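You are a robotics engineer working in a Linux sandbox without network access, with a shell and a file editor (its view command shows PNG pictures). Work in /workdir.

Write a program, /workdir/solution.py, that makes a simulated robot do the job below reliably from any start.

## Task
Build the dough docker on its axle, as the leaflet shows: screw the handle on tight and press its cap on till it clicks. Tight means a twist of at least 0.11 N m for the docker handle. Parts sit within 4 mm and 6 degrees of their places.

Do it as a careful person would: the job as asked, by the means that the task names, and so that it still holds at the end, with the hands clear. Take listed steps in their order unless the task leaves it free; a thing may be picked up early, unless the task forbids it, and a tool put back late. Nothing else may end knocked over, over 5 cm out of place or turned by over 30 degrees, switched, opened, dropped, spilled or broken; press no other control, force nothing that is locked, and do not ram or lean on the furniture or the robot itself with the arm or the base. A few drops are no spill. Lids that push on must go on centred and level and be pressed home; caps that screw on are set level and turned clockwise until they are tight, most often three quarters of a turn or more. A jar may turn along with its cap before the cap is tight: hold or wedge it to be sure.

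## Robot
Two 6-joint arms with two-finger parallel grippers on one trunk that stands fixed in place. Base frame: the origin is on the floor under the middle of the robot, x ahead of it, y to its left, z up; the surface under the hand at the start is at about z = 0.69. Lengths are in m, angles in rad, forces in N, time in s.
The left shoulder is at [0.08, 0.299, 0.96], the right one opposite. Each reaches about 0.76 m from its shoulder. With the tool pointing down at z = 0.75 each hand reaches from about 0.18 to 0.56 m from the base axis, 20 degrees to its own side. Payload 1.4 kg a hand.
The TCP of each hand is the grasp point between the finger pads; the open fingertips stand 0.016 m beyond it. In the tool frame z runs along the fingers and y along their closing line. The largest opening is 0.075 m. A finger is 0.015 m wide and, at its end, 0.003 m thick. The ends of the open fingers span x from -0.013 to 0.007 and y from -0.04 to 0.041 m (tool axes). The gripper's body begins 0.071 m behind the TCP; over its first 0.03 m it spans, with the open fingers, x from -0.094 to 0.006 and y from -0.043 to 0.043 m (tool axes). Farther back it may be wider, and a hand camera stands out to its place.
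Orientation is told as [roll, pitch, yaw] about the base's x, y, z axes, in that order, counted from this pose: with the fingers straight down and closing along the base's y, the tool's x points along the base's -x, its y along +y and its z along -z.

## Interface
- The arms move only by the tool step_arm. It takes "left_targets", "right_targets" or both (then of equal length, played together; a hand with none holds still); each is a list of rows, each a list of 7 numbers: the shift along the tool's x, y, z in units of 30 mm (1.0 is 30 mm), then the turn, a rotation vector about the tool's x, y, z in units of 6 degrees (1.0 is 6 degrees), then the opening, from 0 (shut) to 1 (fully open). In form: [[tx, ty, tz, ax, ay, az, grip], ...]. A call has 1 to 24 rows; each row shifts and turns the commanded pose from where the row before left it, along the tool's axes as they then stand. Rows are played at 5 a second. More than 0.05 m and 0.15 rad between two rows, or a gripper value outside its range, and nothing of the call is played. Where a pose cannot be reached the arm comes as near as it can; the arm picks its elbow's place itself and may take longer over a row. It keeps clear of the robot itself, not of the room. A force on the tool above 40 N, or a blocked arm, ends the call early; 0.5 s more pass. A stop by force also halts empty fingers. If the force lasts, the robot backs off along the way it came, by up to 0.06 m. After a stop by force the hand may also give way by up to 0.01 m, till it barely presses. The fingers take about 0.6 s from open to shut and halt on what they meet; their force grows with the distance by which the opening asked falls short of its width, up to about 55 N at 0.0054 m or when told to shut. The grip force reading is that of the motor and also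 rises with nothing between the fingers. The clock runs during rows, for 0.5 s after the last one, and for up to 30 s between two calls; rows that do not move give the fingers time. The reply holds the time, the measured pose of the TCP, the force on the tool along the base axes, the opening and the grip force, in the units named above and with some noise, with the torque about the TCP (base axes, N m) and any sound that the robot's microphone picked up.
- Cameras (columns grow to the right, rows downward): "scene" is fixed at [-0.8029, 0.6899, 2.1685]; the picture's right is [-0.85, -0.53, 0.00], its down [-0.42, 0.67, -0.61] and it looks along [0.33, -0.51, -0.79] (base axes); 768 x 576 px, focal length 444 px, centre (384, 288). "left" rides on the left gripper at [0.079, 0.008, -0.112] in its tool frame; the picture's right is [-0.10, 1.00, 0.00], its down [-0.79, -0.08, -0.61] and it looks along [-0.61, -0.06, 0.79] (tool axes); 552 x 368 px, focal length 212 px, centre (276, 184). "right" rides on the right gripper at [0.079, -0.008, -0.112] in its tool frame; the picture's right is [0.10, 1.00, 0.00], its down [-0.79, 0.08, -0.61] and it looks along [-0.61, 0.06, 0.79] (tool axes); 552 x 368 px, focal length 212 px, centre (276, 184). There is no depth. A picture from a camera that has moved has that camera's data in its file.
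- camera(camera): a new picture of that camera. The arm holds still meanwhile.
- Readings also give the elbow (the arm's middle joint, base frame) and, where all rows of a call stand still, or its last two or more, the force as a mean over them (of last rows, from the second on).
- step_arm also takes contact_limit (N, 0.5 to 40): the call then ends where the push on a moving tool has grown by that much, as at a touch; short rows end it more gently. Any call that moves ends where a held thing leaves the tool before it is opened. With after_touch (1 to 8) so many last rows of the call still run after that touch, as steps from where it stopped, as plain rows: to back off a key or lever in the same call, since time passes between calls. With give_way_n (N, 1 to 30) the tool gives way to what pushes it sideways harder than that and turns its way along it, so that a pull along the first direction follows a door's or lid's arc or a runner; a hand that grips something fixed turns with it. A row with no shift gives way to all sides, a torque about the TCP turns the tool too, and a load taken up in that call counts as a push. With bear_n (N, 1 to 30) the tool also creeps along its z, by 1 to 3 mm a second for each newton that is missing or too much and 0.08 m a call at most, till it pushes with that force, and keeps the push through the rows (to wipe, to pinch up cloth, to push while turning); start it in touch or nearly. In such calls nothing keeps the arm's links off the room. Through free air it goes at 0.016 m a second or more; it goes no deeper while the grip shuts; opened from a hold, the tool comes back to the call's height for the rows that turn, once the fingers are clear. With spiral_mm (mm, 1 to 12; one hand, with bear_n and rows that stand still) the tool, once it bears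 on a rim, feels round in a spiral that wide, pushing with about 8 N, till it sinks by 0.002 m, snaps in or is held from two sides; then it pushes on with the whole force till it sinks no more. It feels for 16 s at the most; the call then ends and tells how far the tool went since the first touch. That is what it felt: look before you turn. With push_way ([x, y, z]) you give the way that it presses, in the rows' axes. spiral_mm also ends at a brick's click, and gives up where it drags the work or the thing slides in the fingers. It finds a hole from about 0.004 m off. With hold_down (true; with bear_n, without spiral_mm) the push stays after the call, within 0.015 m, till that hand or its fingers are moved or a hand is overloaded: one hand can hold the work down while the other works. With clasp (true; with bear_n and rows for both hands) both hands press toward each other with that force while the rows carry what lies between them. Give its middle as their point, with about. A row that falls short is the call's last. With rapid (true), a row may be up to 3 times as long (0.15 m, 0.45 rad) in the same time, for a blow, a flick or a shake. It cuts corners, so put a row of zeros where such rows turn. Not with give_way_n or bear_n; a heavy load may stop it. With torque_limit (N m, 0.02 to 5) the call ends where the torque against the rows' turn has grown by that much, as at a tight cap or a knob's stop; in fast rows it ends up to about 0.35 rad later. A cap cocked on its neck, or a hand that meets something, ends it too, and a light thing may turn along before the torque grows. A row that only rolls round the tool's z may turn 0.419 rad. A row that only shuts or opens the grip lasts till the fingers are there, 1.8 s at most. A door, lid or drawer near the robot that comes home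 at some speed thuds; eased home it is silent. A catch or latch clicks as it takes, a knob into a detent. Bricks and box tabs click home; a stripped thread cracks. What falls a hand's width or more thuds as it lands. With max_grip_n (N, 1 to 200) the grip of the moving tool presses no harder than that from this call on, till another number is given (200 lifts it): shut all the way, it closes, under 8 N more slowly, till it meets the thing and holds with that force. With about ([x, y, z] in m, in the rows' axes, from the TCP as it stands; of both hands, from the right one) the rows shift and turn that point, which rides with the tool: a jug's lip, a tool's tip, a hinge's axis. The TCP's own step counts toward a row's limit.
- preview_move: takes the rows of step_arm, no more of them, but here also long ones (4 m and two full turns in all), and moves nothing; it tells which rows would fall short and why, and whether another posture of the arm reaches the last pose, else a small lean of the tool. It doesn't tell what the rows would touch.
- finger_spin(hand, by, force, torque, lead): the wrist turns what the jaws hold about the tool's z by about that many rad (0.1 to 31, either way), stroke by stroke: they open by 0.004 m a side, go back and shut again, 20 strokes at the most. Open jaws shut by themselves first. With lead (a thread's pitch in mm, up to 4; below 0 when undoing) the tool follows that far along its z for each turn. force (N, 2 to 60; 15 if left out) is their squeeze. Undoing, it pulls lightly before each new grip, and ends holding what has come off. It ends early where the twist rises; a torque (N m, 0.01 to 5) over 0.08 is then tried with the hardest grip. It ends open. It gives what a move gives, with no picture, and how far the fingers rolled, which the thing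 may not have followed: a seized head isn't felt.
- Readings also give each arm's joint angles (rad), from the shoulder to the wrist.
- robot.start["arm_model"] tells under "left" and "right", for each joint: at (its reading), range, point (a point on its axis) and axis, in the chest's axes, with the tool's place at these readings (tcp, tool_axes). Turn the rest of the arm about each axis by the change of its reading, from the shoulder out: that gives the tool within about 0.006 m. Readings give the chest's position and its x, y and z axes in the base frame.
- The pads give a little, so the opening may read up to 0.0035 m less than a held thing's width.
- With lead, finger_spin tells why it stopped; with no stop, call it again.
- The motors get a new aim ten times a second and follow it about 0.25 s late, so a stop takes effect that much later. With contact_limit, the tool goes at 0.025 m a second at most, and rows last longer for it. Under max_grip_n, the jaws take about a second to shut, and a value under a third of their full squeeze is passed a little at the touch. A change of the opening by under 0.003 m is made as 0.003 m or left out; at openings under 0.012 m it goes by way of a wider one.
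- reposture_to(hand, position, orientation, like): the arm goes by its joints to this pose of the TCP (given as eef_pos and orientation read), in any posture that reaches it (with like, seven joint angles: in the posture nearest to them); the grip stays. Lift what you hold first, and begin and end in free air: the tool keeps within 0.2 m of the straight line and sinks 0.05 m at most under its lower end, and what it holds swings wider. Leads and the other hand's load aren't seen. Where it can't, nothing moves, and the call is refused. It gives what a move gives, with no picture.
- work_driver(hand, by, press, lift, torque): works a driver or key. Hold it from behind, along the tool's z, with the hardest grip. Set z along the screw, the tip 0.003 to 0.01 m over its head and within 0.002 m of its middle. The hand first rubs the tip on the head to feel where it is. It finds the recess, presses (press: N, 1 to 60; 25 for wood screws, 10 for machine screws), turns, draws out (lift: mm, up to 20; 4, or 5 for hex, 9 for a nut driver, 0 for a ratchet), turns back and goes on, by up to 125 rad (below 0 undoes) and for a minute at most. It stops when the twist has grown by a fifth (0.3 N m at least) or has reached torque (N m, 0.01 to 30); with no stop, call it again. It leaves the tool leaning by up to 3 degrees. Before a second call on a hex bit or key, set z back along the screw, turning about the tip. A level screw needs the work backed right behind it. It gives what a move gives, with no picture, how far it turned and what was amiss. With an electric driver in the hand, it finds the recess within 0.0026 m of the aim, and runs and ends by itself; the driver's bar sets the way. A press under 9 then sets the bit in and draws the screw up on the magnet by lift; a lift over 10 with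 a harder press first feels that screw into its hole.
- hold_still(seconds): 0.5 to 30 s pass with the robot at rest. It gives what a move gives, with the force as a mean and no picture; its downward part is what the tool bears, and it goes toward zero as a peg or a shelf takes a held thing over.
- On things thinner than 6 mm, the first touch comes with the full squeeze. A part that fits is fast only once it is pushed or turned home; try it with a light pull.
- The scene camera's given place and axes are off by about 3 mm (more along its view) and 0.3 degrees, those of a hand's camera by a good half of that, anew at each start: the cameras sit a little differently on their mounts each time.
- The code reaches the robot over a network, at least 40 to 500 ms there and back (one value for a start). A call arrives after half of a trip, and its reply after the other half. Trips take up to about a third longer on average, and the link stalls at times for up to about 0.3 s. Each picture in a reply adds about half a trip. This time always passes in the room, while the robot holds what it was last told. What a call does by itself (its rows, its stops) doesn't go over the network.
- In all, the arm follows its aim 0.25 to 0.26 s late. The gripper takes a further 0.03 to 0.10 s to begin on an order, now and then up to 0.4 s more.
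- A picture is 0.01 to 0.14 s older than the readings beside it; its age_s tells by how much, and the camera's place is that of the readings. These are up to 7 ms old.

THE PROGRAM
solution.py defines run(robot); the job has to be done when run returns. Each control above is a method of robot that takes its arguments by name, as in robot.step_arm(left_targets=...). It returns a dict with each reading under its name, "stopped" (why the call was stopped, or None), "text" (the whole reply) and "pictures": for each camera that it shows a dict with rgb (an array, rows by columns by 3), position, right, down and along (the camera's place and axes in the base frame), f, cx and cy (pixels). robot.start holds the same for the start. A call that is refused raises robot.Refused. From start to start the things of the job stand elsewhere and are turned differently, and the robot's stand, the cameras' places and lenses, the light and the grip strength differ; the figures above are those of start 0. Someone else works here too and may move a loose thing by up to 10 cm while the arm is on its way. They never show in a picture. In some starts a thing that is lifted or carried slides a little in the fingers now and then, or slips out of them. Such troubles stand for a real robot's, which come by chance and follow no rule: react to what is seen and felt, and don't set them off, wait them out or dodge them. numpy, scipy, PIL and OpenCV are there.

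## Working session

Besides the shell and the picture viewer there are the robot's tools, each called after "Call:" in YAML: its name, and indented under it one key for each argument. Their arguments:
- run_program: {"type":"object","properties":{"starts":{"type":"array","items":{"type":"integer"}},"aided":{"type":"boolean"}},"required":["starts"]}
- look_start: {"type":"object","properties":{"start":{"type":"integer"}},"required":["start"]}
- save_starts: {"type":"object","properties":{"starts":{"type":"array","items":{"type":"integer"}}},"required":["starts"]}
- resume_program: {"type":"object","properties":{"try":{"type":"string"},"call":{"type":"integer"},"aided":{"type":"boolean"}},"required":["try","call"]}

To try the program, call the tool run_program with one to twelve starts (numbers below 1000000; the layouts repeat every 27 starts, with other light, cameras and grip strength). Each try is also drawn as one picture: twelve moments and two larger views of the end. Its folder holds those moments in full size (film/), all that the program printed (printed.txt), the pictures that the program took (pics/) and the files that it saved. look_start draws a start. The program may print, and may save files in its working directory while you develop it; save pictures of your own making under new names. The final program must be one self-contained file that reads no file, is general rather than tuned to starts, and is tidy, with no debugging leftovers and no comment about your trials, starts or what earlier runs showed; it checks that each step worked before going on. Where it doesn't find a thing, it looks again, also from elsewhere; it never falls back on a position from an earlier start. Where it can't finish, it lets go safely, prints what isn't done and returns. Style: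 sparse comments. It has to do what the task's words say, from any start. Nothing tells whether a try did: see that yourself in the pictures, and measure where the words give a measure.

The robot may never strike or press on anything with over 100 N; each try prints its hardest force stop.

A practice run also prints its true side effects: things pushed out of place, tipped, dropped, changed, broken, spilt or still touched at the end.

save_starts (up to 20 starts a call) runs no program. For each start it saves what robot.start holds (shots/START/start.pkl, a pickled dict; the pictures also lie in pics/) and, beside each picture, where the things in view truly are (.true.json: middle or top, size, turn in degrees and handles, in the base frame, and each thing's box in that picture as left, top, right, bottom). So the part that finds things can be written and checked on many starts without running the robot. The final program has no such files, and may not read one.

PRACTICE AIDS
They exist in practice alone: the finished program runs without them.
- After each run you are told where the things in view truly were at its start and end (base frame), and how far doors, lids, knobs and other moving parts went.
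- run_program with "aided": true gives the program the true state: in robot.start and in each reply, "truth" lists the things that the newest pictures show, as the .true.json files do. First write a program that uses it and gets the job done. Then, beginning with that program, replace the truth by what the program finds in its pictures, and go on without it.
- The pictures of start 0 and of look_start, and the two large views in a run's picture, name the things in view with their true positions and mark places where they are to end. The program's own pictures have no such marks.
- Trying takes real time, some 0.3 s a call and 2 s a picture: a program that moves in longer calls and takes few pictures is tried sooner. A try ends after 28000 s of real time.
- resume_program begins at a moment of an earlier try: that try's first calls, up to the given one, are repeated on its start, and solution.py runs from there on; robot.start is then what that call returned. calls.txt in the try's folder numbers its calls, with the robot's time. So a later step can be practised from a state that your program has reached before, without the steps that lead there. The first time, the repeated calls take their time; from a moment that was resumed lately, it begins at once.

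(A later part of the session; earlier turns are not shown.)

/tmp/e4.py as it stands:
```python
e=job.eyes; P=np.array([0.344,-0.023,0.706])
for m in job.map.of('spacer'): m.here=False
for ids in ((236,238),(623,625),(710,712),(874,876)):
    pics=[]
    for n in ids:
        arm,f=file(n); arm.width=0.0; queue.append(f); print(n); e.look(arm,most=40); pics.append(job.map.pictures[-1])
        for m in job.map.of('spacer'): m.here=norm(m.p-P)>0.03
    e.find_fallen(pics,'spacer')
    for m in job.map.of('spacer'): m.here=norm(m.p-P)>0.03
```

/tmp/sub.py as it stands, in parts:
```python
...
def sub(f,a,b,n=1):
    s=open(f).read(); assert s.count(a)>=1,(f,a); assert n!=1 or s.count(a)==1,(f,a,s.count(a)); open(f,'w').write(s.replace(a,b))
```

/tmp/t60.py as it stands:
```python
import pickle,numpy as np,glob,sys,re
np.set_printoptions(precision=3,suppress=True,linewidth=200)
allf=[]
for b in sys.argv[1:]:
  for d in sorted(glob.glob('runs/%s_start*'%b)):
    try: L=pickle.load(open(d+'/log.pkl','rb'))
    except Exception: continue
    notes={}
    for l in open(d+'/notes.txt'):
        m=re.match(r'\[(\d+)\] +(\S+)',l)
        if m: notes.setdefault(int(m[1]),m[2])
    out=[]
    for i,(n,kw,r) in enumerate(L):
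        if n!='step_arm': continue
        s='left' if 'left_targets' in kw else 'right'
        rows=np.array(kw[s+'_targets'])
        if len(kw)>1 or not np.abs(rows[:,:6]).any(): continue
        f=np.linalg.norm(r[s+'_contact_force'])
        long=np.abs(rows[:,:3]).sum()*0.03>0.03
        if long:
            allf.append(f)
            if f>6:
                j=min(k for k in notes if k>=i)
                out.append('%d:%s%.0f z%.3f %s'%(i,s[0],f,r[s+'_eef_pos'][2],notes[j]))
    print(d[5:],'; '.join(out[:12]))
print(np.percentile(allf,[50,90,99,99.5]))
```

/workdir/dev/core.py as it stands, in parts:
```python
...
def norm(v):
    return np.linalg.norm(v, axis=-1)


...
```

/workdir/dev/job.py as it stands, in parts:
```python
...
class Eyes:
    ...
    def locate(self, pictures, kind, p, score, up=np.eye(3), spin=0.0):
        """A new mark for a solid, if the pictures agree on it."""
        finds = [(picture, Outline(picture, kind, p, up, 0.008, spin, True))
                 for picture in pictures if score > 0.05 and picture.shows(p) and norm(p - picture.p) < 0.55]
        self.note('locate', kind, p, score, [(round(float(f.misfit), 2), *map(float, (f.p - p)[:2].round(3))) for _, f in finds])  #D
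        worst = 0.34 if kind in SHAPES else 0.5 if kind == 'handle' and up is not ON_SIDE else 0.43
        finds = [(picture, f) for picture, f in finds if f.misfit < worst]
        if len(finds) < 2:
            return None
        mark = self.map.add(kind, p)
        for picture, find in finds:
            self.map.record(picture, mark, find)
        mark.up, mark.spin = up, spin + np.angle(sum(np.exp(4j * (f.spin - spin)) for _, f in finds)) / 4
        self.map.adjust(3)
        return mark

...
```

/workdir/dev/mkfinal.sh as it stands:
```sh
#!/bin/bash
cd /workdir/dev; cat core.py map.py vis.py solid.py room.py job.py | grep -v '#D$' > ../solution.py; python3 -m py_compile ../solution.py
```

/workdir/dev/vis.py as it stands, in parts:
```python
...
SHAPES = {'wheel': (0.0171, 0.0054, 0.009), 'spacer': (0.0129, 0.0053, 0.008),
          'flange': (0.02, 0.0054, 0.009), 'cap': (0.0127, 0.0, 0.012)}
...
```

```bash
cd /workdir/runs; grep -h "on flat\|on side" 051_*/notes.txt | sed 's/  */ /g' | cut -c1-200; python3 /tmp/t60.py 051 | tail -30
```

```text
[76] on flat flange [0.5679 0.2508 0.7065] -38.5156 TRUE flange d=[ 0.9 4.8 -3.5] yaw -45.0 tilt 10
[367] on flat spacer [ 0.4855 -0.2162 0.706 ] 38.9839 TRUE ring d=[-8.5 3.8 0. ] yaw 114.0 tilt 0
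[594] on side spacer [ 0.545 -0.1403 0.7144] 18.75 TRUE ring d=[6. 1.7 3.4] yaw -70.0 tilt 25
[543] on side cap [ 0.57 -0.1797 0.7142] 55.1299 TRUE ring d=[-4. 30.3 8.2] yaw 12.0 tilt 0
[318] on flat spacer [ 0.4824 -0.1263 0.706 ] -43.0992 TRUE ring d=[ 7.4 -1.3 -5. ] yaw 50.0 tilt 25
[605] on side cap [ 0.5753 -0.1005 0.7142] 109.3745 TRUE ring d=[1.3 9.5 8.2] yaw 12.0 tilt 0
[629] on side cap [ 0.5762 -0.0995 0.7142] 180.9625 TRUE ring d=[ 2.2 10.5 8.2] yaw 12.0 tilt 0
[643] on side cap [ 0.5768 -0.101 0.7142] 82.8395 TRUE ring d=[2.8 9. 8.2] yaw 12.0 tilt 0
[663] on side cap [ 0.5762 -0.0992 0.7142] 95.0263 TRUE ring d=[ 2.2 10.8 8.2] yaw 12.0 tilt 0
[679] on side cap [ 0.5769 -0.1003 0.7142] 86.6483 TRUE ring d=[2.9 9.7 8.2] yaw 12.0 tilt 0
[698] on side cap [ 0.564 -0.0423 0.7142] 114.5823 TRUE ring d=[ 5. -2.3 8.2] yaw -22.0 tilt 0
[720] on side cap [ 0.5763 -0.0993 0.7142] 92.6299 TRUE ring d=[ 2.3 10.7 8.2] yaw 12.0 tilt 0
[736] on side cap [ 0.5765 -0.1004 0.7142] 86.1415 TRUE ring d=[2.5 9.6 8.2] yaw 12.0 tilt 0
[665] on side cap [ 0.5664 -0.2554 0.7142] 31.7189 TRUE ring d=[-7.6 4.6 8.2] yaw 12.0 tilt 0
[693] on side cap [ 0.4746 -0.201 0.7142] 69.7145 TRUE ring d=[-4.4 -1. 8.2] yaw 80.0 tilt 0
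[710] on side cap [ 0.5677 -0.2565 0.7142] 146.7972 TRUE ring d=[-6.3 3.5 8.2] yaw 12.0 tilt 0
[736] on side cap [ 0.5661 -0.2555 0.7142] 125.9358 TRUE ring d=[-7.9 4.5 8.2] yaw 12.0 tilt 0
[763] on side cap [ 0.5656 -0.2554 0.7142] 127.0301 TRUE ring d=[-8.4 4.6 8.2] yaw 12.0 tilt 0
[791] on side cap [ 0.5657 -0.2555 0.7142] 127.0817 TRUE ring d=[-8.3 4.5 8.2] yaw 12.0 tilt 0
[819] on side cap [ 0.5657 -0.2552 0.7142] 126.8998 TRUE ring d=[-8.3 4.8 8.2] yaw 12.0 tilt 0
[840] on side cap [ 0.4739 -0.2007 0.7142] 68.5686 TRUE ring d=[-5.1 -0.7 8.2] yaw 80.0 tilt 0
[859] on side cap [ 0.5653 -0.2557 0.7142] 31.0413 TRUE ring d=[-8.7 4.3 8.2] yaw 12.0 tilt 0
[879] on side cap [ 0.4737 -0.2009 0.7142] 68.8551 TRUE ring d=[-5.3 -0.9 8.2] yaw 80.0 tilt 0
[895] on side cap [ 0.554 -0.1886 0.7142] 44.2709 TRUE ring d=[-6. 2.4 8.2] yaw -21.0 tilt 0
[923] on side cap [ 0.565 -0.2557 0.7142] 30.7821 TRUE ring d=[ 5. -64.7 8.2] yaw -21.0 tilt 0
[950] on side cap [ 0.4737 -0.201 0.7142] 70.3648 TRUE ring d=[-5.3 -1. 8.2] yaw 80.0 tilt 0
[966] on side cap [ 0.554 -0.1887 0.7142] 42.9431 TRUE ring d=[-6. 2.3 8.2] yaw -21.0 tilt 0
[994] on side cap [ 0.5646 -0.256 0.7142] 29.8181 TRUE ring d=[ 4.6 -65. 8.2] yaw -21.0 tilt 0
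[1021] on side cap [ 0.4733 -0.2011 0.7142] 69.8964 TRUE ring d=[-5.7 -1.1 8.2] yaw 80.0 tilt 0
[1038] on side cap [ 0.5539 -0.1884 0.7142] 155.0005 TRUE ring d=[-6.1 2.6 8.2] yaw -21.0 tilt 0
[1065] on side cap [ 0.5685 -0.2592 0.7142] 56.9385 TRUE ring d=[-5.5 0.8 8.2] yaw 12.0 tilt 0
[1093] on side cap [ 0.4731 -0.2011 0.7142] 70.5739 TRUE ring d=[-5.9 -1.1 8.2] yaw 80.0 tilt 0
[1111] on side cap [ 0.5651 -0.2562 0.7142] 128.0987 TRUE ring d=[-8.9 3.8 8.2] yaw 12.0 tilt 0
[1130] on side cap [ 0.4728 -0.2012 0.7142] 70.2875 TRUE ring d=[-6.2 -1.2 8.2] yaw 80.0 tilt 0
[1147] on side cap [ 0.5535 -0.189 0.7142] 155.0005 TRUE ring d=[-6.5 2. 8.2] yaw -21.0 tilt 0
[1171] on side cap [ 0.5647 -0.2568 0.7142] 31.1459 TRUE ring d=[-9.3 3.2 8.2] yaw 12.0 tilt 0
[1198] on side cap [ 0.4729 -0.2012 0.7142] 69.5054 TRUE ring d=[-6.1 -1.2 8.2] yaw 80.0 tilt 0
[1217] on side cap [ 0.565 -0.2565 0.7142] 126.0934 TRUE ring d=[-9. 3.5 8.2] yaw 12.0 tilt 0Traceback (most recent call last):
  File "/tmp/t60.py", line 26, in <module>
    print(np.percentile(allf,[50,90,99,99.5]))
          ~~~~~~~~~~~~~^^^^^^^^^^^^^^^^^^^^^^
    return _quantile_unchecked(
        a, q, axis, out, overwrite_input, method, keepdims, weights)
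    return _ureduce(a,
                    func=_quantile_ureduce_func,
    ...<5 lines>...
                    overwrite_input=overwrite_input,
                    method=method)
    r = func(a, **kwargs)
    result = _quantile(arr,
                       quantiles=q,
    ...<2 lines>...
                       out=out,
                       weights=wgt)
    slices_having_nans = np.isnan(arr[-1, ...])
                                  ~~~^^^^^^^^^
IndexError: index -1 is out of bounds for axis 0 with size 0
```

```bash
cd /workdir/dev; cat replay.py rec.py; cd ../runs/051_start3; awk '/^\[525\]/,/^\[535\]/' notes.txt | sed 's/  */ /g' | cut -c1-200 | head -30; cd ../051_start4;  awk '/^\[488\]/,/^\[596\]/' notes.txt | grep -v "solid\|middle\|land\|held"| sed 's/  */ /g' | cut -c1-200 | head -90
```

```text
"""replay.py RUN [upto]: runs solution.py against the logged replies (as long as the calls agree)."""
import sys,pickle,numpy as np,cv2
class End(BaseException): pass
class Replay:
    class Refused(Exception): pass
    def __init__(s,run,upto=1e9):
        s.L=pickle.load(open(run+'/log.pkl','rb')); s.start=s.L[0][2]; s.i=0; s.upto=upto; s.extra=0
    def __getattr__(s,n):
        def kind(n,kw):
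            if n!='step_arm': return n
            side='left' if 'left_targets' in kw else 'right'
            return side+('move' if np.abs(np.array(kw[side+'_targets'])[:,:6]).max()>0 else 'jaws')
        def g(**kw):
            want=kind(n,kw)
            if s.i+1>=len(s.L) or s.i>=s.upto: raise End('end of log')
            if want.endswith('move') and kind(*s.L[s.i+1][:2])!=want:
                s.extra=s.__dict__.get('extra',0)+1
                if s.extra>12: raise End('diverged at %d'%s.i)
                return [r for m,k,r in s.L[1:s.i+1] if m=='step_arm'][-1]
            s.extra=0; s.i+=1
            while kind(*s.L[s.i][:2])!=want and kind(*s.L[s.i][:2]).endswith('move'): s.i+=1
            m,k,r=s.L[s.i]
            if kind(m,k)!=want: raise End('call %d differs: %s, logged %s'%(s.i,want,kind(m,k)))
            r=dict(r)
            if r.get('pictures'): r['pictures']={a:dict(c,rgb=cv2.imdecode(c['rgb'],1)) for a,c in r['pictures'].items()}
            return r
        return g
def load(src='/workdir/solution.py'):
    G={'__name__':'sol'}; exec(compile(open(src).read(),src,'exec'),G); G['Rec'].save=lambda s:None; return G
if __name__=='__main__':
    import os,glob
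    run=glob.glob('/workdir/runs/%s*'%sys.argv[1])[0]; os.chdir('/tmp'); G=load()
    try: G['run'](Replay(run,int(sys.argv[2]) if len(sys.argv)>2 else 1e9))
    except End as e: print(e)


import pickle, time
class Rec:
    def __init__(s, robot):
        s._r=robot; s.start=robot.start; s.Refused=robot.Refused; s.log=[('start',{},robot.start)]; s.n=0; s.out=open('notes.txt','w')
    def __getattr__(s,n):
        f=getattr(s._r,n)
        def g(**kw):
            r=f(**kw); s.n+=1; k=dict(r)
            if r.get('pictures'):
                k['pictures']={a:dict(c,rgb=cv2.imencode('.png',c['rgb'])[1]) for a,c in r['pictures'].items()}
            if 'truth' in r and r['truth']: s.truth=r['truth']
            s.log.append((n,kw,k))
            if r.get('stopped'): s.note('STOP',n,r['stopped'])
            extra=[l for l in r.get('text','').split('\n') if l and not l.startswith(('clock','left_','right_','chest','left joints','right joints'))]
            extra=[l for l in extra if any(w in l for w in ('heard','short','stopped','left the','meet'))]
            if extra and n!='camera': s.note('TEXT',n,' | '.join(extra))
            return r
        return g
    def note(s,*a):
        with np.printoptions(precision=4,suppress=True,linewidth=200):
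            print('[%d]'%s.n,*[round(float(x),4) if isinstance(x,(float,np.floating)) else x for x in a],file=s.out,flush=True)
    def truth_near(s,p):
        T=s.__dict__.get('truth') or s.start.get('truth')
        if not T: return ''
        t=min(T,key=lambda t:norm(p-t['centre']))
        return 'TRUE %s d=%s yaw %s tilt %s'%(t['name'].split()[-1],((p-t['centre'])*1e3).round(1),t['yaw'],t['tilt'])
    def save(s):
        pickle.dump(s.log,open('log.pkl','wb'))
[525] TROUBLE INJECT wheel touch flange [0.3314 0.1331 0.7217] TRUE wheel d=[6.4 5.1 0.7] yaw -4.0 tilt 8 apart 0.0444
[525] plan wheel [0.3889 0.3276 0.7067] 0.0042 ('left', 0.6283, 0.7)
[525] plan wheel [0.6292 0.3444 0.7064] 0.022 ('left', 0.1841, 0.38)
[528] target 0.4482 (np.True_, array([0.4589, 0.0622]))
[528] look left 1 1 0.1984
[535] land (1.4 -4.5 6.4) (0.0 -0.9 1.2) slant 0.41 drift -0.05 (-2.8 -5.3 10.8) (-2.3 0.0 6.7) (-2.0 0.0 7.0) (-1.1 -0.1 7.1) 6.2/10,0/3.8/[-3.4] 6.2/15,0/3.6/[0.0] 5.9/19,0/5.5/[-0.1]
[488] TROUBLE INJECT wheel lean flange [ 0.342 -0.0185 0.7217] TRUE wheel d=[ 3. 3.5 -1.3] yaw 9.0 tilt 16 apart 0.0356
[488] search wheel [ 0.342 -0.0185 0.702 ]
[493] look right 2 1 0.5121
[493] search wheel [ 0.342 -0.0185 0.702 ]
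[495] new wheel [ 0.3425 -0.016 0.7065] 0.565
[495] look right 10 9 0.1898
[495] search wheel [ 0.3616 -0.1461 0.702 ]
[497] look right 7 7 0.5401
[497] search wheel [ 0.3616 -0.1461 0.702 ]
[499] look right 6 5 0.586
[499] search wheel [0.3618 0.1339 0.702 ]
[504] look left 9 9 0.2237
[504] search wheel [0.3618 0.1339 0.702 ]
[506] look left 0 0 
[506] search wheel [ 0.5916 -0.1463 0.702 ]
[511] look right 3 2 0.4871
[511] search wheel [ 0.5916 -0.1463 0.702 ]
[513] look right 5 3 0.6281
[513] search wheel [0.5918 0.1337 0.702 ]
[518] look left 1 1 0.4156
[518] search wheel [0.5918 0.1337 0.702 ]
[520] look left 2 2 0.1761
[520] search wheel [ 0.3614 -0.3561 0.702 ]
[524] look right 6 5 0.3605
[524] search wheel [ 0.3614 -0.3561 0.702 ]
[526] look right 5 5 0.5114
[526] search wheel [0.3621 0.3439 0.702 ]
[529] look left 3 2 0.416
[529] search wheel [0.3621 0.3439 0.702 ]
[531] look left 3 3 0.2992
[531] search wheel [ 0.5914 -0.3563 0.702 ]
[535] look right 7 5 0.3297
[535] search wheel [ 0.5914 -0.3563 0.702 ]
[537] look right 2 1 0.1295
[537] search wheel [0.5921 0.3437 0.702 ]
[542] look left 1 1 0.0768
[542] search wheel [0.5921 0.3437 0.702 ]
[544] look left 1 1 0.0299
[544] plan wheel [ 0.3416 -0.0147 0.7066] 0.022 ('left', -1.0736, 0.45)
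[547] target 0.8778 (np.True_, array([-3.0274, 5.5114]))
[547] look left 1 1 4.2694
[554] target 0.8607 (np.True_, array([-2.6119, 11.3454]))
[554] look left 2 1 0.0526
[554] TROUBLE the wheel is not where it was
[556] search wheel [ 0.3412 -0.016 0.702 ]
[561] look right 2 1 0.3454
[561] search wheel [ 0.3412 -0.016 0.702 ]
[563] new wheel [ 0.3421 -0.0158 0.7065] 0.5745
[563] look right 10 9 0.1808
[563] search wheel [ 0.3616 -0.146 0.702 ]
[565] look right 7 7 0.4755
[565] search wheel [ 0.3616 -0.146 0.702 ]
[567] look right 6 5 0.5874
[567] search wheel [0.3619 0.134 0.702 ]
[572] look left 9 9 0.2338
[572] search wheel [0.3619 0.134 0.702 ]
[574] look left 0 0 
[574] search wheel [ 0.5916 -0.1462 0.702 ]
[579] look right 3 1 0.1968
[579] search wheel [ 0.5916 -0.1462 0.702 ]
[581] look right 5 3 0.5409
[581] search wheel [0.5919 0.1338 0.702 ]
[586] look left 1 1 0.4148
[586] search wheel [0.5919 0.1338 0.702 ]
[588] look left 2 2 0.1602
[588] search wheel [ 0.3614 -0.356 0.702 ]
[592] look right 8 5 0.3801
[592] tipped 0.6205 [ 0.5333 -0.4368 0.7027] TRUE handle d=[ -0.7 -101.8 -34.3] yaw -90.0 tilt 0
[592] plan wheel [ 0.3418 -0.0146 0.7066] 0.0215 ('left', -1.6231, 0.45)
```

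```bash
cd /workdir/dev; PYTHONPATH=/tmp python3 - <<'E'
from sub import *
sub('job.py',"""        finds = [(picture, f) for picture, f in finds if f.misfit < worst]
""","""        others = [m.p for m in self.map.marks if m.here and kind in SHAPES]
        finds = [(picture, f) for picture, f in finds if f.misfit < worst and all(norm((f.p - q)[:2]) > 0.014 for q in others)]
""")
E
python3 /tmp/t88.py 049_start2029 2029 /tmp/e4.py 2>&1 | sed 's/  */ /g' | cut -c1-200 | grep -v "solid\|look"
./mkfinal.sh; cp ../solution.py final_v13.py; cp job.py job_v13.py; cp vis.py vis_v13.py; cp core.py core_v13.py; cd ..; grep -n "#D\|note(\|truth\|Rec(" solution.py; wc -l solution.py; diff solution.py dev/final_v12.py; awk 'length>140' solution.py | wc -l
```

```text
236
238
 locate spacer [ 0.342 -0.027 0.706] 0.2304 [(0.1, 0.001, -0.001), (0.1, 0.001, -0.002)]
 on flat spacer [ 0.3428 -0.0282 0.706 ] -32.6041 
623
 new spacer [ 0.3436 -0.0266 0.706 ] 0.4506
625
 new spacer [ 0.3419 -0.0244 0.706 ] 0.4748
 locate spacer [ 0.342 -0.024 0.706] 0.2515 [(0.08, 0.001, -0.002), (0.08, 0.0, -0.001)]
 on flat spacer [ 0.343 -0.0262 0.706 ] -28.0204 
710
 new spacer [ 0.3406 -0.0248 0.706 ] 0.5341
712
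 new spacer [ 0.3417 -0.0252 0.706 ] 0.5862
 locate spacer [ 0.342 -0.024 0.706] 0.2558 [(0.08, -0.001, -0.0), (0.08, 0.0, -0.001)]
 on flat spacer [ 0.3419 -0.0245 0.706 ] -43.3857 
874
 new spacer [ 0.3416 -0.0262 0.706 ] 0.5305
876
 new spacer [ 0.3427 -0.0262 0.706 ] 0.572
 locate spacer [ 0.342 -0.024 0.706] 0.2422 [(0.08, 0.0, -0.001), (0.09, 0.001, -0.001)]
 on flat spacer [ 0.3424 -0.0249 0.706 ] -37.4742 
2106 solution.py
5d4
< from copy import copy
862,873c861
< def refit(picture, find, known):
<     """A poor fit once more, with the known parts close beside it masked."""
<     beside = [m for m in known if 0.02 < norm((m.p - find.p)[:2]) < reach_of(find.kind) + reach_of(m.kind) + 0.012]
<     if find.misfit < 0.6 or not beside:
<         return find
<     view = copy(picture)
<     for mark in beside:
<         view.hide(mark.p + circle(reach_of(mark.kind) + 0.003, (-0.0075, 0.0075)))
<     return min(find, Find(view, find.kind, find.p, find.up), key=lambda f: f.misfit)
< 
< 
< def find_parts(picture, known, most, near=None):
---
> def find_parts(picture, most=40, near=None):
879c867
<         best = refit(picture, min(tries, key=lambda f: f.misfit), known)
---
>         best = min(tries, key=lambda f: f.misfit)
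1266,1267c1254
<         known = [m for m in self.map.marks if self.tip and m.here and m.kind in SHAPES and m is not target]
<         parts, aimed = find_parts(picture, known, most, target.p if target else None), None
---
>         parts, aimed = find_parts(picture, most, target.p if target else None), None
1269c1256
<             find = refit(picture, Find(picture, target.kind, target.p, target.up, reach=0.009), known)
---
>             find = Find(picture, target.kind, target.p, target.up, reach=0.009)
1376,1378c1363
<         worst = 0.34 if kind in SHAPES else 0.5 if kind == 'handle' and up is not ON_SIDE else 0.43
<         others = [m.p for m in self.map.marks if m.here and kind in SHAPES]
<         finds = [(picture, f) for picture, f in finds if f.misfit < worst and all(norm((f.p - q)[:2]) > 0.014 for q in others)]
---
>         finds = [(picture, f) for picture, f in finds if f.misfit < (0.5 if kind == 'handle' and up is not ON_SIDE else 0.43)]
1397,1406c1382,1389
<     def find_fallen(self, pictures, kind):
<         """Mark a part by its outline, flat or on its rim, or the handle where it lies; its metal foot tells which way round."""
<         radius, tries = WIDTHS[kind] / 2, []
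<         poses = [(radius, ON_SIDE, spin, 0.9 * radius * UP - 0.033 * heading(spin) * (kind == 'handle'))
<                  for spin in np.arange(12 if kind == 'handle' else 6) * np.pi / 6]
<         if kind != 'handle':
<             poses.append((half(kind), np.eye(3), 0.0, np.array([0.009, 0, half(kind)])))
<         for high, up, spin, plain in poses:
<             p, score = scan(pictures, kind, BOARD + high, circle(0.05, [-high], 12), self.taken(), rot([0, 0, spin]) @ up, plain)
<             tries.append((p, score * (self.room.inland(p) > 0), up, spin))
---
>     def find_on_side(self, pictures, kind):
>         """Mark a part that stands on its rim, or the handle where it lies; its metal foot tells which way round."""
>         high, tries = WIDTHS[kind] / 2, []
>         for spin in np.arange(12 if kind == 'handle' else 6) * np.pi / 6:
>             plain = 0.9 * high * UP - 0.033 * heading(spin) * (kind == 'handle')
>             axes = rot([0, 0, spin]) @ ON_SIDE
>             p, score = scan(pictures, kind, BOARD + high, circle(0.05, [-high], 12), self.taken(), axes, plain)
>             tries.append((p, score * (self.room.inland(p) > 0), ON_SIDE, spin))
1409c1392
<             self.room.posts['handle'] = (mark.p, 0.037, BOARD + 2 * radius)
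---
>             self.room.posts['handle'] = (mark.p, 0.037, BOARD + 2 * high)
1466c1449
<                 self.find_fallen(pictures, kind)
---
>                 self.find_on_side(pictures, kind)
0
```

Call:
run_program:
  starts: [2029,2031,2032,2033,2034,2035,2036,2037]

```text
start 2029: the program ran to its end; ended at 1788 s after 827 calls; force stops 0; side effects: none; picture: runs/052_start2029/film.png
truly, at the start (base frame, m): end flange middle [0.354, 0.025, 0.706], turned -90.0 degrees; pin wheel middle [0.376, 0.34, 0.706], turned -77.0 degrees; spacer ring middle [0.569, -0.12, 0.706], turned -56.0 degrees; pin wheel middle [0.644, 0.349, 0.706], turned -43.0 degrees; spacer ring middle [0.559, -0.19, 0.706], turned -22.0 degrees; pin wheel middle [0.368, 0.256, 0.706], turned -155.0 degrees; spacer ring middle [0.574, -0.26, 0.706], turned 12.0 degrees; pin wheel middle [0.293, 0.057, 0.706], turned 93.0 degrees; spacer ring middle [0.461, -0.132, 0.706], turned 150.0 degrees; pin wheel middle [0.484, 0.215, 0.706], turned 63.0 degrees; spacer ring middle [0.479, -0.2, 0.706], turned 80.0 degrees; pin wheel middle [0.322, 0.154, 0.706], turned 64.0 degrees; spacer ring middle [0.494, -0.27, 0.706], turned 114.0 degrees; pin wheel middle [0.574, 0.068, 0.706], turned 17.0 degrees; end flange middle [0.354, -0.055, 0.706], turned 148.0 degrees; docker handle middle [0.534, -0.335, 0.737], turned -90.0 degrees
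truly, at the end (base frame, m): pin wheel middle [0.459, -0.009, 0.889], turned -119.0 degrees; pin wheel middle [0.459, -0.009, 0.872], turned -90.0 degrees; pin wheel middle [0.458, -0.01, 0.856], turned -179.0 degrees; pin wheel middle [0.458, -0.01, 0.839], turned 31.0 degrees; pin wheel middle [0.459, -0.01, 0.805], turned 62.0 degrees; pin wheel middle [0.459, -0.01, 0.822], turned -2.0 degrees; end flange middle [0.459, -0.009, 0.898], turned 154.0 degrees; docker handle middle [0.459, -0.01, 0.942], turned 7.0 degrees; handle cap middle [0.459, -0.01, 0.975], turned -5.0 degrees
The docker is built.

start 2031: the program ran to its end; ended at 1807 s after 852 calls; force stops 0; side effects: none; picture: runs/052_start2031/film.png
truly, at the start (base frame, m): end flange middle [0.404, 0.175, 0.706], turned -90.0 degrees; pin wheel middle [0.677, 0.458, 0.706], turned -37.0 degrees; spacer ring middle [0.619, 0.03, 0.706], turned -56.0 degrees; pin wheel middle [0.548, 0.226, 0.706], turned -91.0 degrees; spacer ring middle [0.609, -0.04, 0.706], turned -22.0 degrees; pin wheel middle [0.452, 0.536, 0.706], turned 98.0 degrees; spacer ring middle [0.624, -0.11, 0.706], turned 12.0 degrees; pin wheel middle [0.424, 0.423, 0.706], turned 99.0 degrees; spacer ring middle [0.482, 0.021, 0.706], turned -30.0 degrees; pin wheel middle [0.534, 0.365, 0.706], turned 63.0 degrees; spacer ring middle [0.529, -0.05, 0.706], turned 80.0 degrees; pin wheel middle [0.555, 0.457, 0.706], turned 76.0 degrees; spacer ring middle [0.544, -0.12, 0.706], turned 114.0 degrees; pin wheel middle [0.464, 0.276, 0.706], turned -114.0 degrees; end flange middle [0.404, 0.095, 0.706], turned 148.0 degrees; docker handle middle [0.584, -0.185, 0.737], turned -90.0 degrees
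truly, at the end (base frame, m): end flange middle [0.509, 0.14, 0.779], turned -116.0 degrees; pin wheel middle [0.509, 0.14, 0.889], turned -86.0 degrees; pin wheel middle [0.509, 0.14, 0.788], turned -29.0 degrees; pin wheel middle [0.509, 0.14, 0.856], turned 29.0 degrees; pin wheel middle [0.509, 0.14, 0.822], turned 27.0 degrees; pin wheel middle [0.509, 0.14, 0.805], turned 6.0 degrees; pin wheel middle [0.509, 0.14, 0.839], turned 0.0 degrees; pin wheel middle [0.509, 0.14, 0.872], turned -92.0 degrees; end flange middle [0.509, 0.14, 0.898], turned 139.0 degrees; docker handle middle [0.509, 0.14, 0.942], turned 27.0 degrees; handle cap middle [0.509, 0.14, 0.975], turned 171.0 degrees
The docker is built.

start 2032: the program ran to its end; ended at 2217 s after 987 calls; force stops 0; side effects: none; picture: runs/052_start2032/film.png
truly, at the start (base frame, m): end flange middle [0.354, 0.075, 0.706], turned -90.0 degrees; pin wheel middle [0.573, 0.093, 0.706], turned 40.0 degrees; spacer ring middle [0.569, -0.07, 0.706], turned -56.0 degrees; pin wheel middle [0.455, 0.143, 0.706], turned -145.0 degrees; spacer ring middle [0.559, -0.14, 0.706], turned -22.0 degrees; pin wheel middle [0.364, 0.193, 0.706], turned -3.0 degrees; spacer ring middle [0.574, -0.21, 0.706], turned 12.0 degrees; pin wheel middle [0.56, 0.377, 0.706], turned 159.0 degrees; spacer ring middle [0.538, -0.02, 0.706], turned 17.0 degrees; pin wheel middle [0.478, 0.233, 0.706], turned -24.0 degrees; spacer ring middle [0.479, -0.15, 0.706], turned 80.0 degrees; pin wheel middle [0.326, 0.288, 0.706], turned 90.0 degrees; spacer ring middle [0.494, -0.22, 0.706], turned 114.0 degrees; pin wheel middle [0.425, 0.381, 0.706], turned 108.0 degrees; end flange middle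 [0.354, -0.005, 0.706], turned 148.0 degrees; docker handle middle [0.534, -0.285, 0.737], turned -90.0 degrees
truly, at the end (base frame, m): pin wheel middle [0.459, 0.04, 0.805], turned 40.0 degrees; pin wheel middle [0.459, 0.04, 0.788], turned -148.0 degrees; pin wheel middle [0.459, 0.04, 0.822], turned -31.0 degrees; pin wheel middle [0.459, 0.04, 0.889], turned 118.0 degrees; pin wheel middle [0.459, 0.04, 0.839], turned -62.0 degrees; pin wheel middle [0.459, 0.04, 0.856], turned 58.0 degrees; pin wheel middle [0.459, 0.04, 0.872], turned 56.0 degrees; end flange middle [0.459, 0.04, 0.898], turned 146.0 degrees; docker handle middle [0.459, 0.04, 0.942], turned -77.0 degrees; handle cap middle [0.459, 0.04, 0.975], turned 61.0 degrees
The docker is built.

start 2033: the program ran to its end; ended at 1985 s after 910 calls; force stops 0; side effects: none; picture: runs/052_start2033/film.png
truly, at the start (base frame, m): end flange middle [0.254, 0.175, 0.706], turned -90.0 degrees; pin wheel middle [0.49, 0.227, 0.706], turned 62.0 degrees; spacer ring middle [0.469, 0.03, 0.706], turned -56.0 degrees; pin wheel middle [0.564, 0.419, 0.701], turned -125.0 degrees; spacer ring middle [0.459, -0.04, 0.706], turned -22.0 degrees; pin wheel middle [0.274, 0.446, 0.706], turned 34.0 degrees; spacer ring middle [0.474, -0.11, 0.706], turned 12.0 degrees; pin wheel middle [0.251, 0.351, 0.706], turned -52.0 degrees; spacer ring middle [0.346, 0.004, 0.706], turned 150.0 degrees; pin wheel middle [0.384, 0.365, 0.706], turned 63.0 degrees; spacer ring middle [0.379, -0.05, 0.706], turned 80.0 degrees; pin wheel middle [0.37, 0.533, 0.706], turned 89.0 degrees; spacer ring middle [0.394, -0.12, 0.706], turned 114.0 degrees; pin wheel middle [0.37, 0.214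, 0.706], turned -139.0 degrees; end flange middle [0.254, 0.095, 0.706], turned 148.0 degrees; docker handle middle [0.434, -0.185, 0.737], turned -90.0 degrees
truly, at the end (base frame, m): end flange middle [0.359, 0.139, 0.779], turned -65.0 degrees; pin wheel middle [0.359, 0.14, 0.805], turned 44.0 degrees; pin wheel middle [0.359, 0.14, 0.889], turned -178.0 degrees; pin wheel middle [0.359, 0.14, 0.856], turned 57.0 degrees; pin wheel middle [0.359, 0.14, 0.872], turned -94.0 degrees; pin wheel middle [0.359, 0.14, 0.822], turned 8.0 degrees; pin wheel middle [0.359, 0.14, 0.839], turned 5.0 degrees; pin wheel middle [0.359, 0.139, 0.788], turned -117.0 degrees; end flange middle [0.359, 0.14, 0.898], turned 169.0 degrees; docker handle middle [0.359, 0.14, 0.942], turned 18.0 degrees; handle cap middle [0.359, 0.14, 0.975], turned -36.0 degrees; floured tray middle [0.459, -0.502, 0.707], turned -89.0 degrees; docker axle middle [0.359, 0.14, 0.81], turned -90.0 degrees
The docker is built.

start 2034: the program ran to its end; ended at 1698 s after 802 calls; force stops 0; side effects: none; picture: runs/052_start2034/film.png
truly, at the start (base frame, m): end flange middle [0.304, 0.175, 0.706], turned -90.0 degrees; pin wheel middle [0.552, 0.224, 0.706], turned -109.0 degrees; spacer ring middle [0.519, 0.03, 0.706], turned -56.0 degrees; pin wheel middle [0.592, 0.435, 0.706], turned 177.0 degrees; spacer ring middle [0.509, -0.04, 0.706], turned -22.0 degrees; pin wheel middle [0.548, 0.533, 0.706], turned -32.0 degrees; spacer ring middle [0.524, -0.11, 0.706], turned 12.0 degrees; pin wheel middle [0.339, 0.259, 0.706], turned -1.0 degrees; spacer ring middle [0.489, 0.09, 0.706], turned -138.0 degrees; pin wheel middle [0.436, 0.344, 0.706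], turned -114.0 degrees; spacer ring middle [0.429, -0.05, 0.706], turned 80.0 degrees; pin wheel middle [0.554, 0.303, 0.706], turned 86.0 degrees; spacer ring middle [0.444, -0.12, 0.706], turned 114.0 degrees; pin wheel middle [0.295, 0.337, 0.706], turned 158.0 degrees; end flange middle [0.304, 0.095, 0.706], turned 148.0 degrees; docker handle middle [0.484, -0.185, 0.737], turned -90.0 degrees
truly, at the end (base frame, m): end flange middle [0.409, 0.14, 0.779], turned -82.0 degrees; pin wheel middle [0.409, 0.14, 0.805], turned -143.0 degrees; pin wheel middle [0.409, 0.14, 0.856], turned 119.0 degrees; pin wheel middle [0.409, 0.139, 0.872], turned -91.0 degrees; pin wheel middle [0.409, 0.14, 0.788], turned -97.0 degrees; pin wheel middle [0.409, 0.14, 0.822], turned -147.0 degrees; pin wheel middle [0.409, 0.14, 0.839], turned 32.0 degrees; pin wheel middle [0.409, 0.139, 0.889], turned 86.0 degrees; end flange middle [0.409, 0.14, 0.898], turned 139.0 degrees; docker handle middle [0.409, 0.14, 0.942], turned -71.0 degrees; handle cap middle [0.409, 0.14, 0.975], turned 143.0 degrees; floured tray middle [0.512, -0.535, 0.707], turned -89.0 degrees; docker axle middle [0.409, 0.14, 0.81], turned -91.0 degrees
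The docker is built.

start 2035: the program ran to its end; ended at 2093 s after 977 calls; force stops 0; side effects: none; picture: runs/052_start2035/film.png
truly, at the start (base frame, m): end flange middle [0.354, 0.025, 0.706], turned -90.0 degrees; pin wheel middle [0.395, 0.134, 0.706], turned -137.0 degrees; spacer ring middle [0.569, -0.12, 0.706], turned -56.0 degrees; pin wheel middle [0.664, 0.301, 0.701], turned 109.0 degrees; spacer ring middle [0.559, -0.19, 0.706], turned -22.0 degrees; pin wheel middle [0.542, 0.321, 0.706], turned -93.0 degrees; spacer ring middle [0.574, -0.26, 0.706], turned 12.0 degrees; pin wheel middle [0.436, 0.334, 0.706], turned 173.0 degrees; spacer ring middle [0.489, -0.082, 0.706], turned -74.0 degrees; pin wheel middle [0.441, 0.228, 0.706], turned 19.0 degrees; spacer ring middle [0.479, -0.2, 0.706], turned 80.0 degrees; pin wheel middle [0.286, 0.144, 0.706], turned 148.0 degrees; spacer ring middle [0.494, -0.27, 0.706], turned 114.0 degrees; pin wheel middle [0.566, 0.239, 0.706], turned 166.0 degrees; end flange middle [0.354, -0.055, 0.706], turned 148.0 degrees; docker handle middle [0.534, -0.335, 0.737], turned -90.0 degrees
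truly, at the end (base frame, m): end flange middle [0.459, -0.01, 0.898], turned -81.0 degrees; pin wheel middle [0.459, -0.01, 0.788], turned -130.0 degrees; pin wheel middle [0.459, -0.01, 0.889], turned 63.0 degrees; pin wheel middle [0.459, -0.01, 0.856], turned -150.0 degrees; pin wheel middle [0.459, -0.01, 0.872], turned 120.0 degrees; pin wheel middle [0.459, -0.01, 0.822], turned 8.0 degrees; pin wheel middle [0.459, -0.01, 0.805], turned -172.0 degrees; pin wheel middle [0.459, -0.01, 0.839], turned 120.0 degrees; docker handle middle [0.459, -0.01, 0.942], turned 4.0 degrees; handle cap middle [0.459, -0.01, 0.975], turned 102.0 degrees
The docker is built.

start 2036: the program ran to its end; ended at 1728 s after 804 calls; force stops 0; side effects: none; picture: runs/052_start2036/film.png
truly, at the start (base frame, m): end flange middle [0.304, 0.175, 0.706], turned -90.0 degrees; pin wheel middle [0.573, 0.215, 0.706], turned -91.0 degrees; spacer ring middle [0.519, 0.03, 0.706], turned -56.0 degrees; spacer ring middle [0.509, -0.04, 0.706], turned -22.0 degrees; pin wheel middle [0.496, 0.515, 0.706], turned -29.0 degrees; spacer ring middle [0.524, -0.11, 0.706], turned 12.0 degrees; pin wheel middle [0.383, 0.461, 0.706], turned 172.0 degrees; spacer ring middle [0.429, 0.001, 0.706], turned -174.0 degrees; pin wheel middle [0.455, 0.36, 0.706], turned -114.0 degrees; spacer ring middle [0.429, -0.05, 0.706], turned 80.0 degrees; pin wheel middle [0.312, 0.349, 0.706], turned -97.0 degrees; spacer ring middle [0.444, -0.12, 0.706], turned 114.0 degrees; pin wheel middle [0.446, 0.214, 0.706], turned -138.0 degrees; end flange middle [0.304, 0.095, 0.706], turned 148.0 degrees; docker handle middle [0.484, -0.185, 0.737], turned -90.0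 degrees; handle cap middle [0.463, 0.055, 0.708], turned 111.0 degrees
truly, at the end (base frame, m): pin wheel middle [0.409, 0.141, 0.805], turned -129.0 degrees; pin wheel middle [0.409, 0.14, 0.872], turned -92.0 degrees; pin wheel middle [0.409, 0.14, 0.856], turned -87.0 degrees; pin wheel middle [0.408, 0.14, 0.839], turned 88.0 degrees; pin wheel middle [0.409, 0.14, 0.822], turned 177.0 degrees; pin wheel middle [0.409, 0.14, 0.889], turned -122.0 degrees; pin wheel middle [0.409, 0.14, 0.788], turned -86.0 degrees; end flange middle [0.409, 0.14, 0.898], turned 154.0 degrees; docker handle middle [0.409, 0.14, 0.942], turned 20.0 degrees; handle cap middle [0.409, 0.14, 0.975], turned 17.0 degrees; floured tray middle [0.516, -0.521, 0.707], turned -89.0 degrees
The docker is built.

start 2037: the program ran to its end; ended at 1984 s after 863 calls; force stops 0; side effects: none; picture: runs/052_start2037/film.png
truly, at the start (base frame, m): end flange middle [0.254, 0.225, 0.706], turned -90.0 degrees; pin wheel middle [0.481, 0.341, 0.706], turned -160.0 degrees; spacer ring middle [0.469, 0.08, 0.706], turned -56.0 degrees; pin wheel middle [0.246, 0.465, 0.706], turned -57.0 degrees; spacer ring middle [0.459, 0.01, 0.706], turned -22.0 degrees; pin wheel middle [0.513, 0.531, 0.706], turned 25.0 degrees; spacer ring middle [0.474, -0.06, 0.706], turned 12.0 degrees; pin wheel middle [0.523, 0.443, 0.706], turned 174.0 degrees; spacer ring middle [0.397, 0.068, 0.706], turned -27.0 degrees; pin wheel middle [0.349, 0.428, 0.706], turned -21.0 degrees; spacer ring middle [0.379, 0.0, 0.706], turned 80.0 degrees; pin wheel middle [0.339, 0.547, 0.706], turned 73.0 degrees; spacer ring middle [0.394, -0.07, 0.706], turned 114.0 degrees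; pin wheel middle [0.2, 0.344, 0.706], turned -20.0 degrees; end flange middle [0.254, 0.145, 0.706], turned 148.0 degrees; docker handle middle [0.434, -0.135, 0.737], turned -90.0 degrees
truly, at the end (base frame, m): end flange middle [0.359, 0.189, 0.898], turned -142.0 degrees; pin wheel middle [0.359, 0.19, 0.788], turned 152.0 degrees; pin wheel middle [0.359, 0.189, 0.889], turned -89.0 degrees; pin wheel middle [0.359, 0.189, 0.856], turned -60.0 degrees; pin wheel middle [0.358, 0.19, 0.822], turned 118.0 degrees; pin wheel middle [0.359, 0.189, 0.805], turned -89.0 degrees; pin wheel middle [0.358, 0.19, 0.839], turned 5.0 degrees; pin wheel middle [0.359, 0.189, 0.872], turned -90.0 degrees; end flange middle [0.359, 0.19, 0.779], turned 171.0 degrees; docker handle middle [0.359, 0.19, 0.942], turned 27.0 degrees; handle cap middle [0.359, 0.19, 0.975], turned 99.0 degrees; docker axle middle [0.359, 0.19, 0.81], turned -90.0 degrees; floured tray middle [0.449, -0.464, 0.707], turned -90.0 degrees; long wooden board middle [0.359, 0.19, 0.718], turned -90.0 degrees
The docker is built.
```

```bash
cd /workdir; cmp solution.py dev/final_v13.py && echo same; ls runs | tail -9; for d in runs/052_start*; do echo "$d: $(cat $d/printed.txt | tr '\n' ' ' | cut -c1-200)"; grep -ci "left the tool\|thud" $d/calls.txt; done; head -5 runs/052_start2032/calls.txt | cut -c1-250
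```

```text
same
051_start4
052_start2029
052_start2031
052_start2032
052_start2033
052_start2034
052_start2035
052_start2036
052_start2037
runs/052_start2029: The docker is built. 
0
runs/052_start2031: The docker is built. 
0
runs/052_start2032: The docker is built. 
0
runs/052_start2033: The docker is built. 
0
runs/052_start2034: The docker is built. 
0
runs/052_start2035: The docker is built. 
0
runs/052_start2036: The docker is built. 
0
runs/052_start2037: The docker is built. 
0
1 4.7 s step_arm
2 10.2 s step_arm
3 12.0 s step_arm
4 16.5 s step_arm
5 19.2 s step_arm
```

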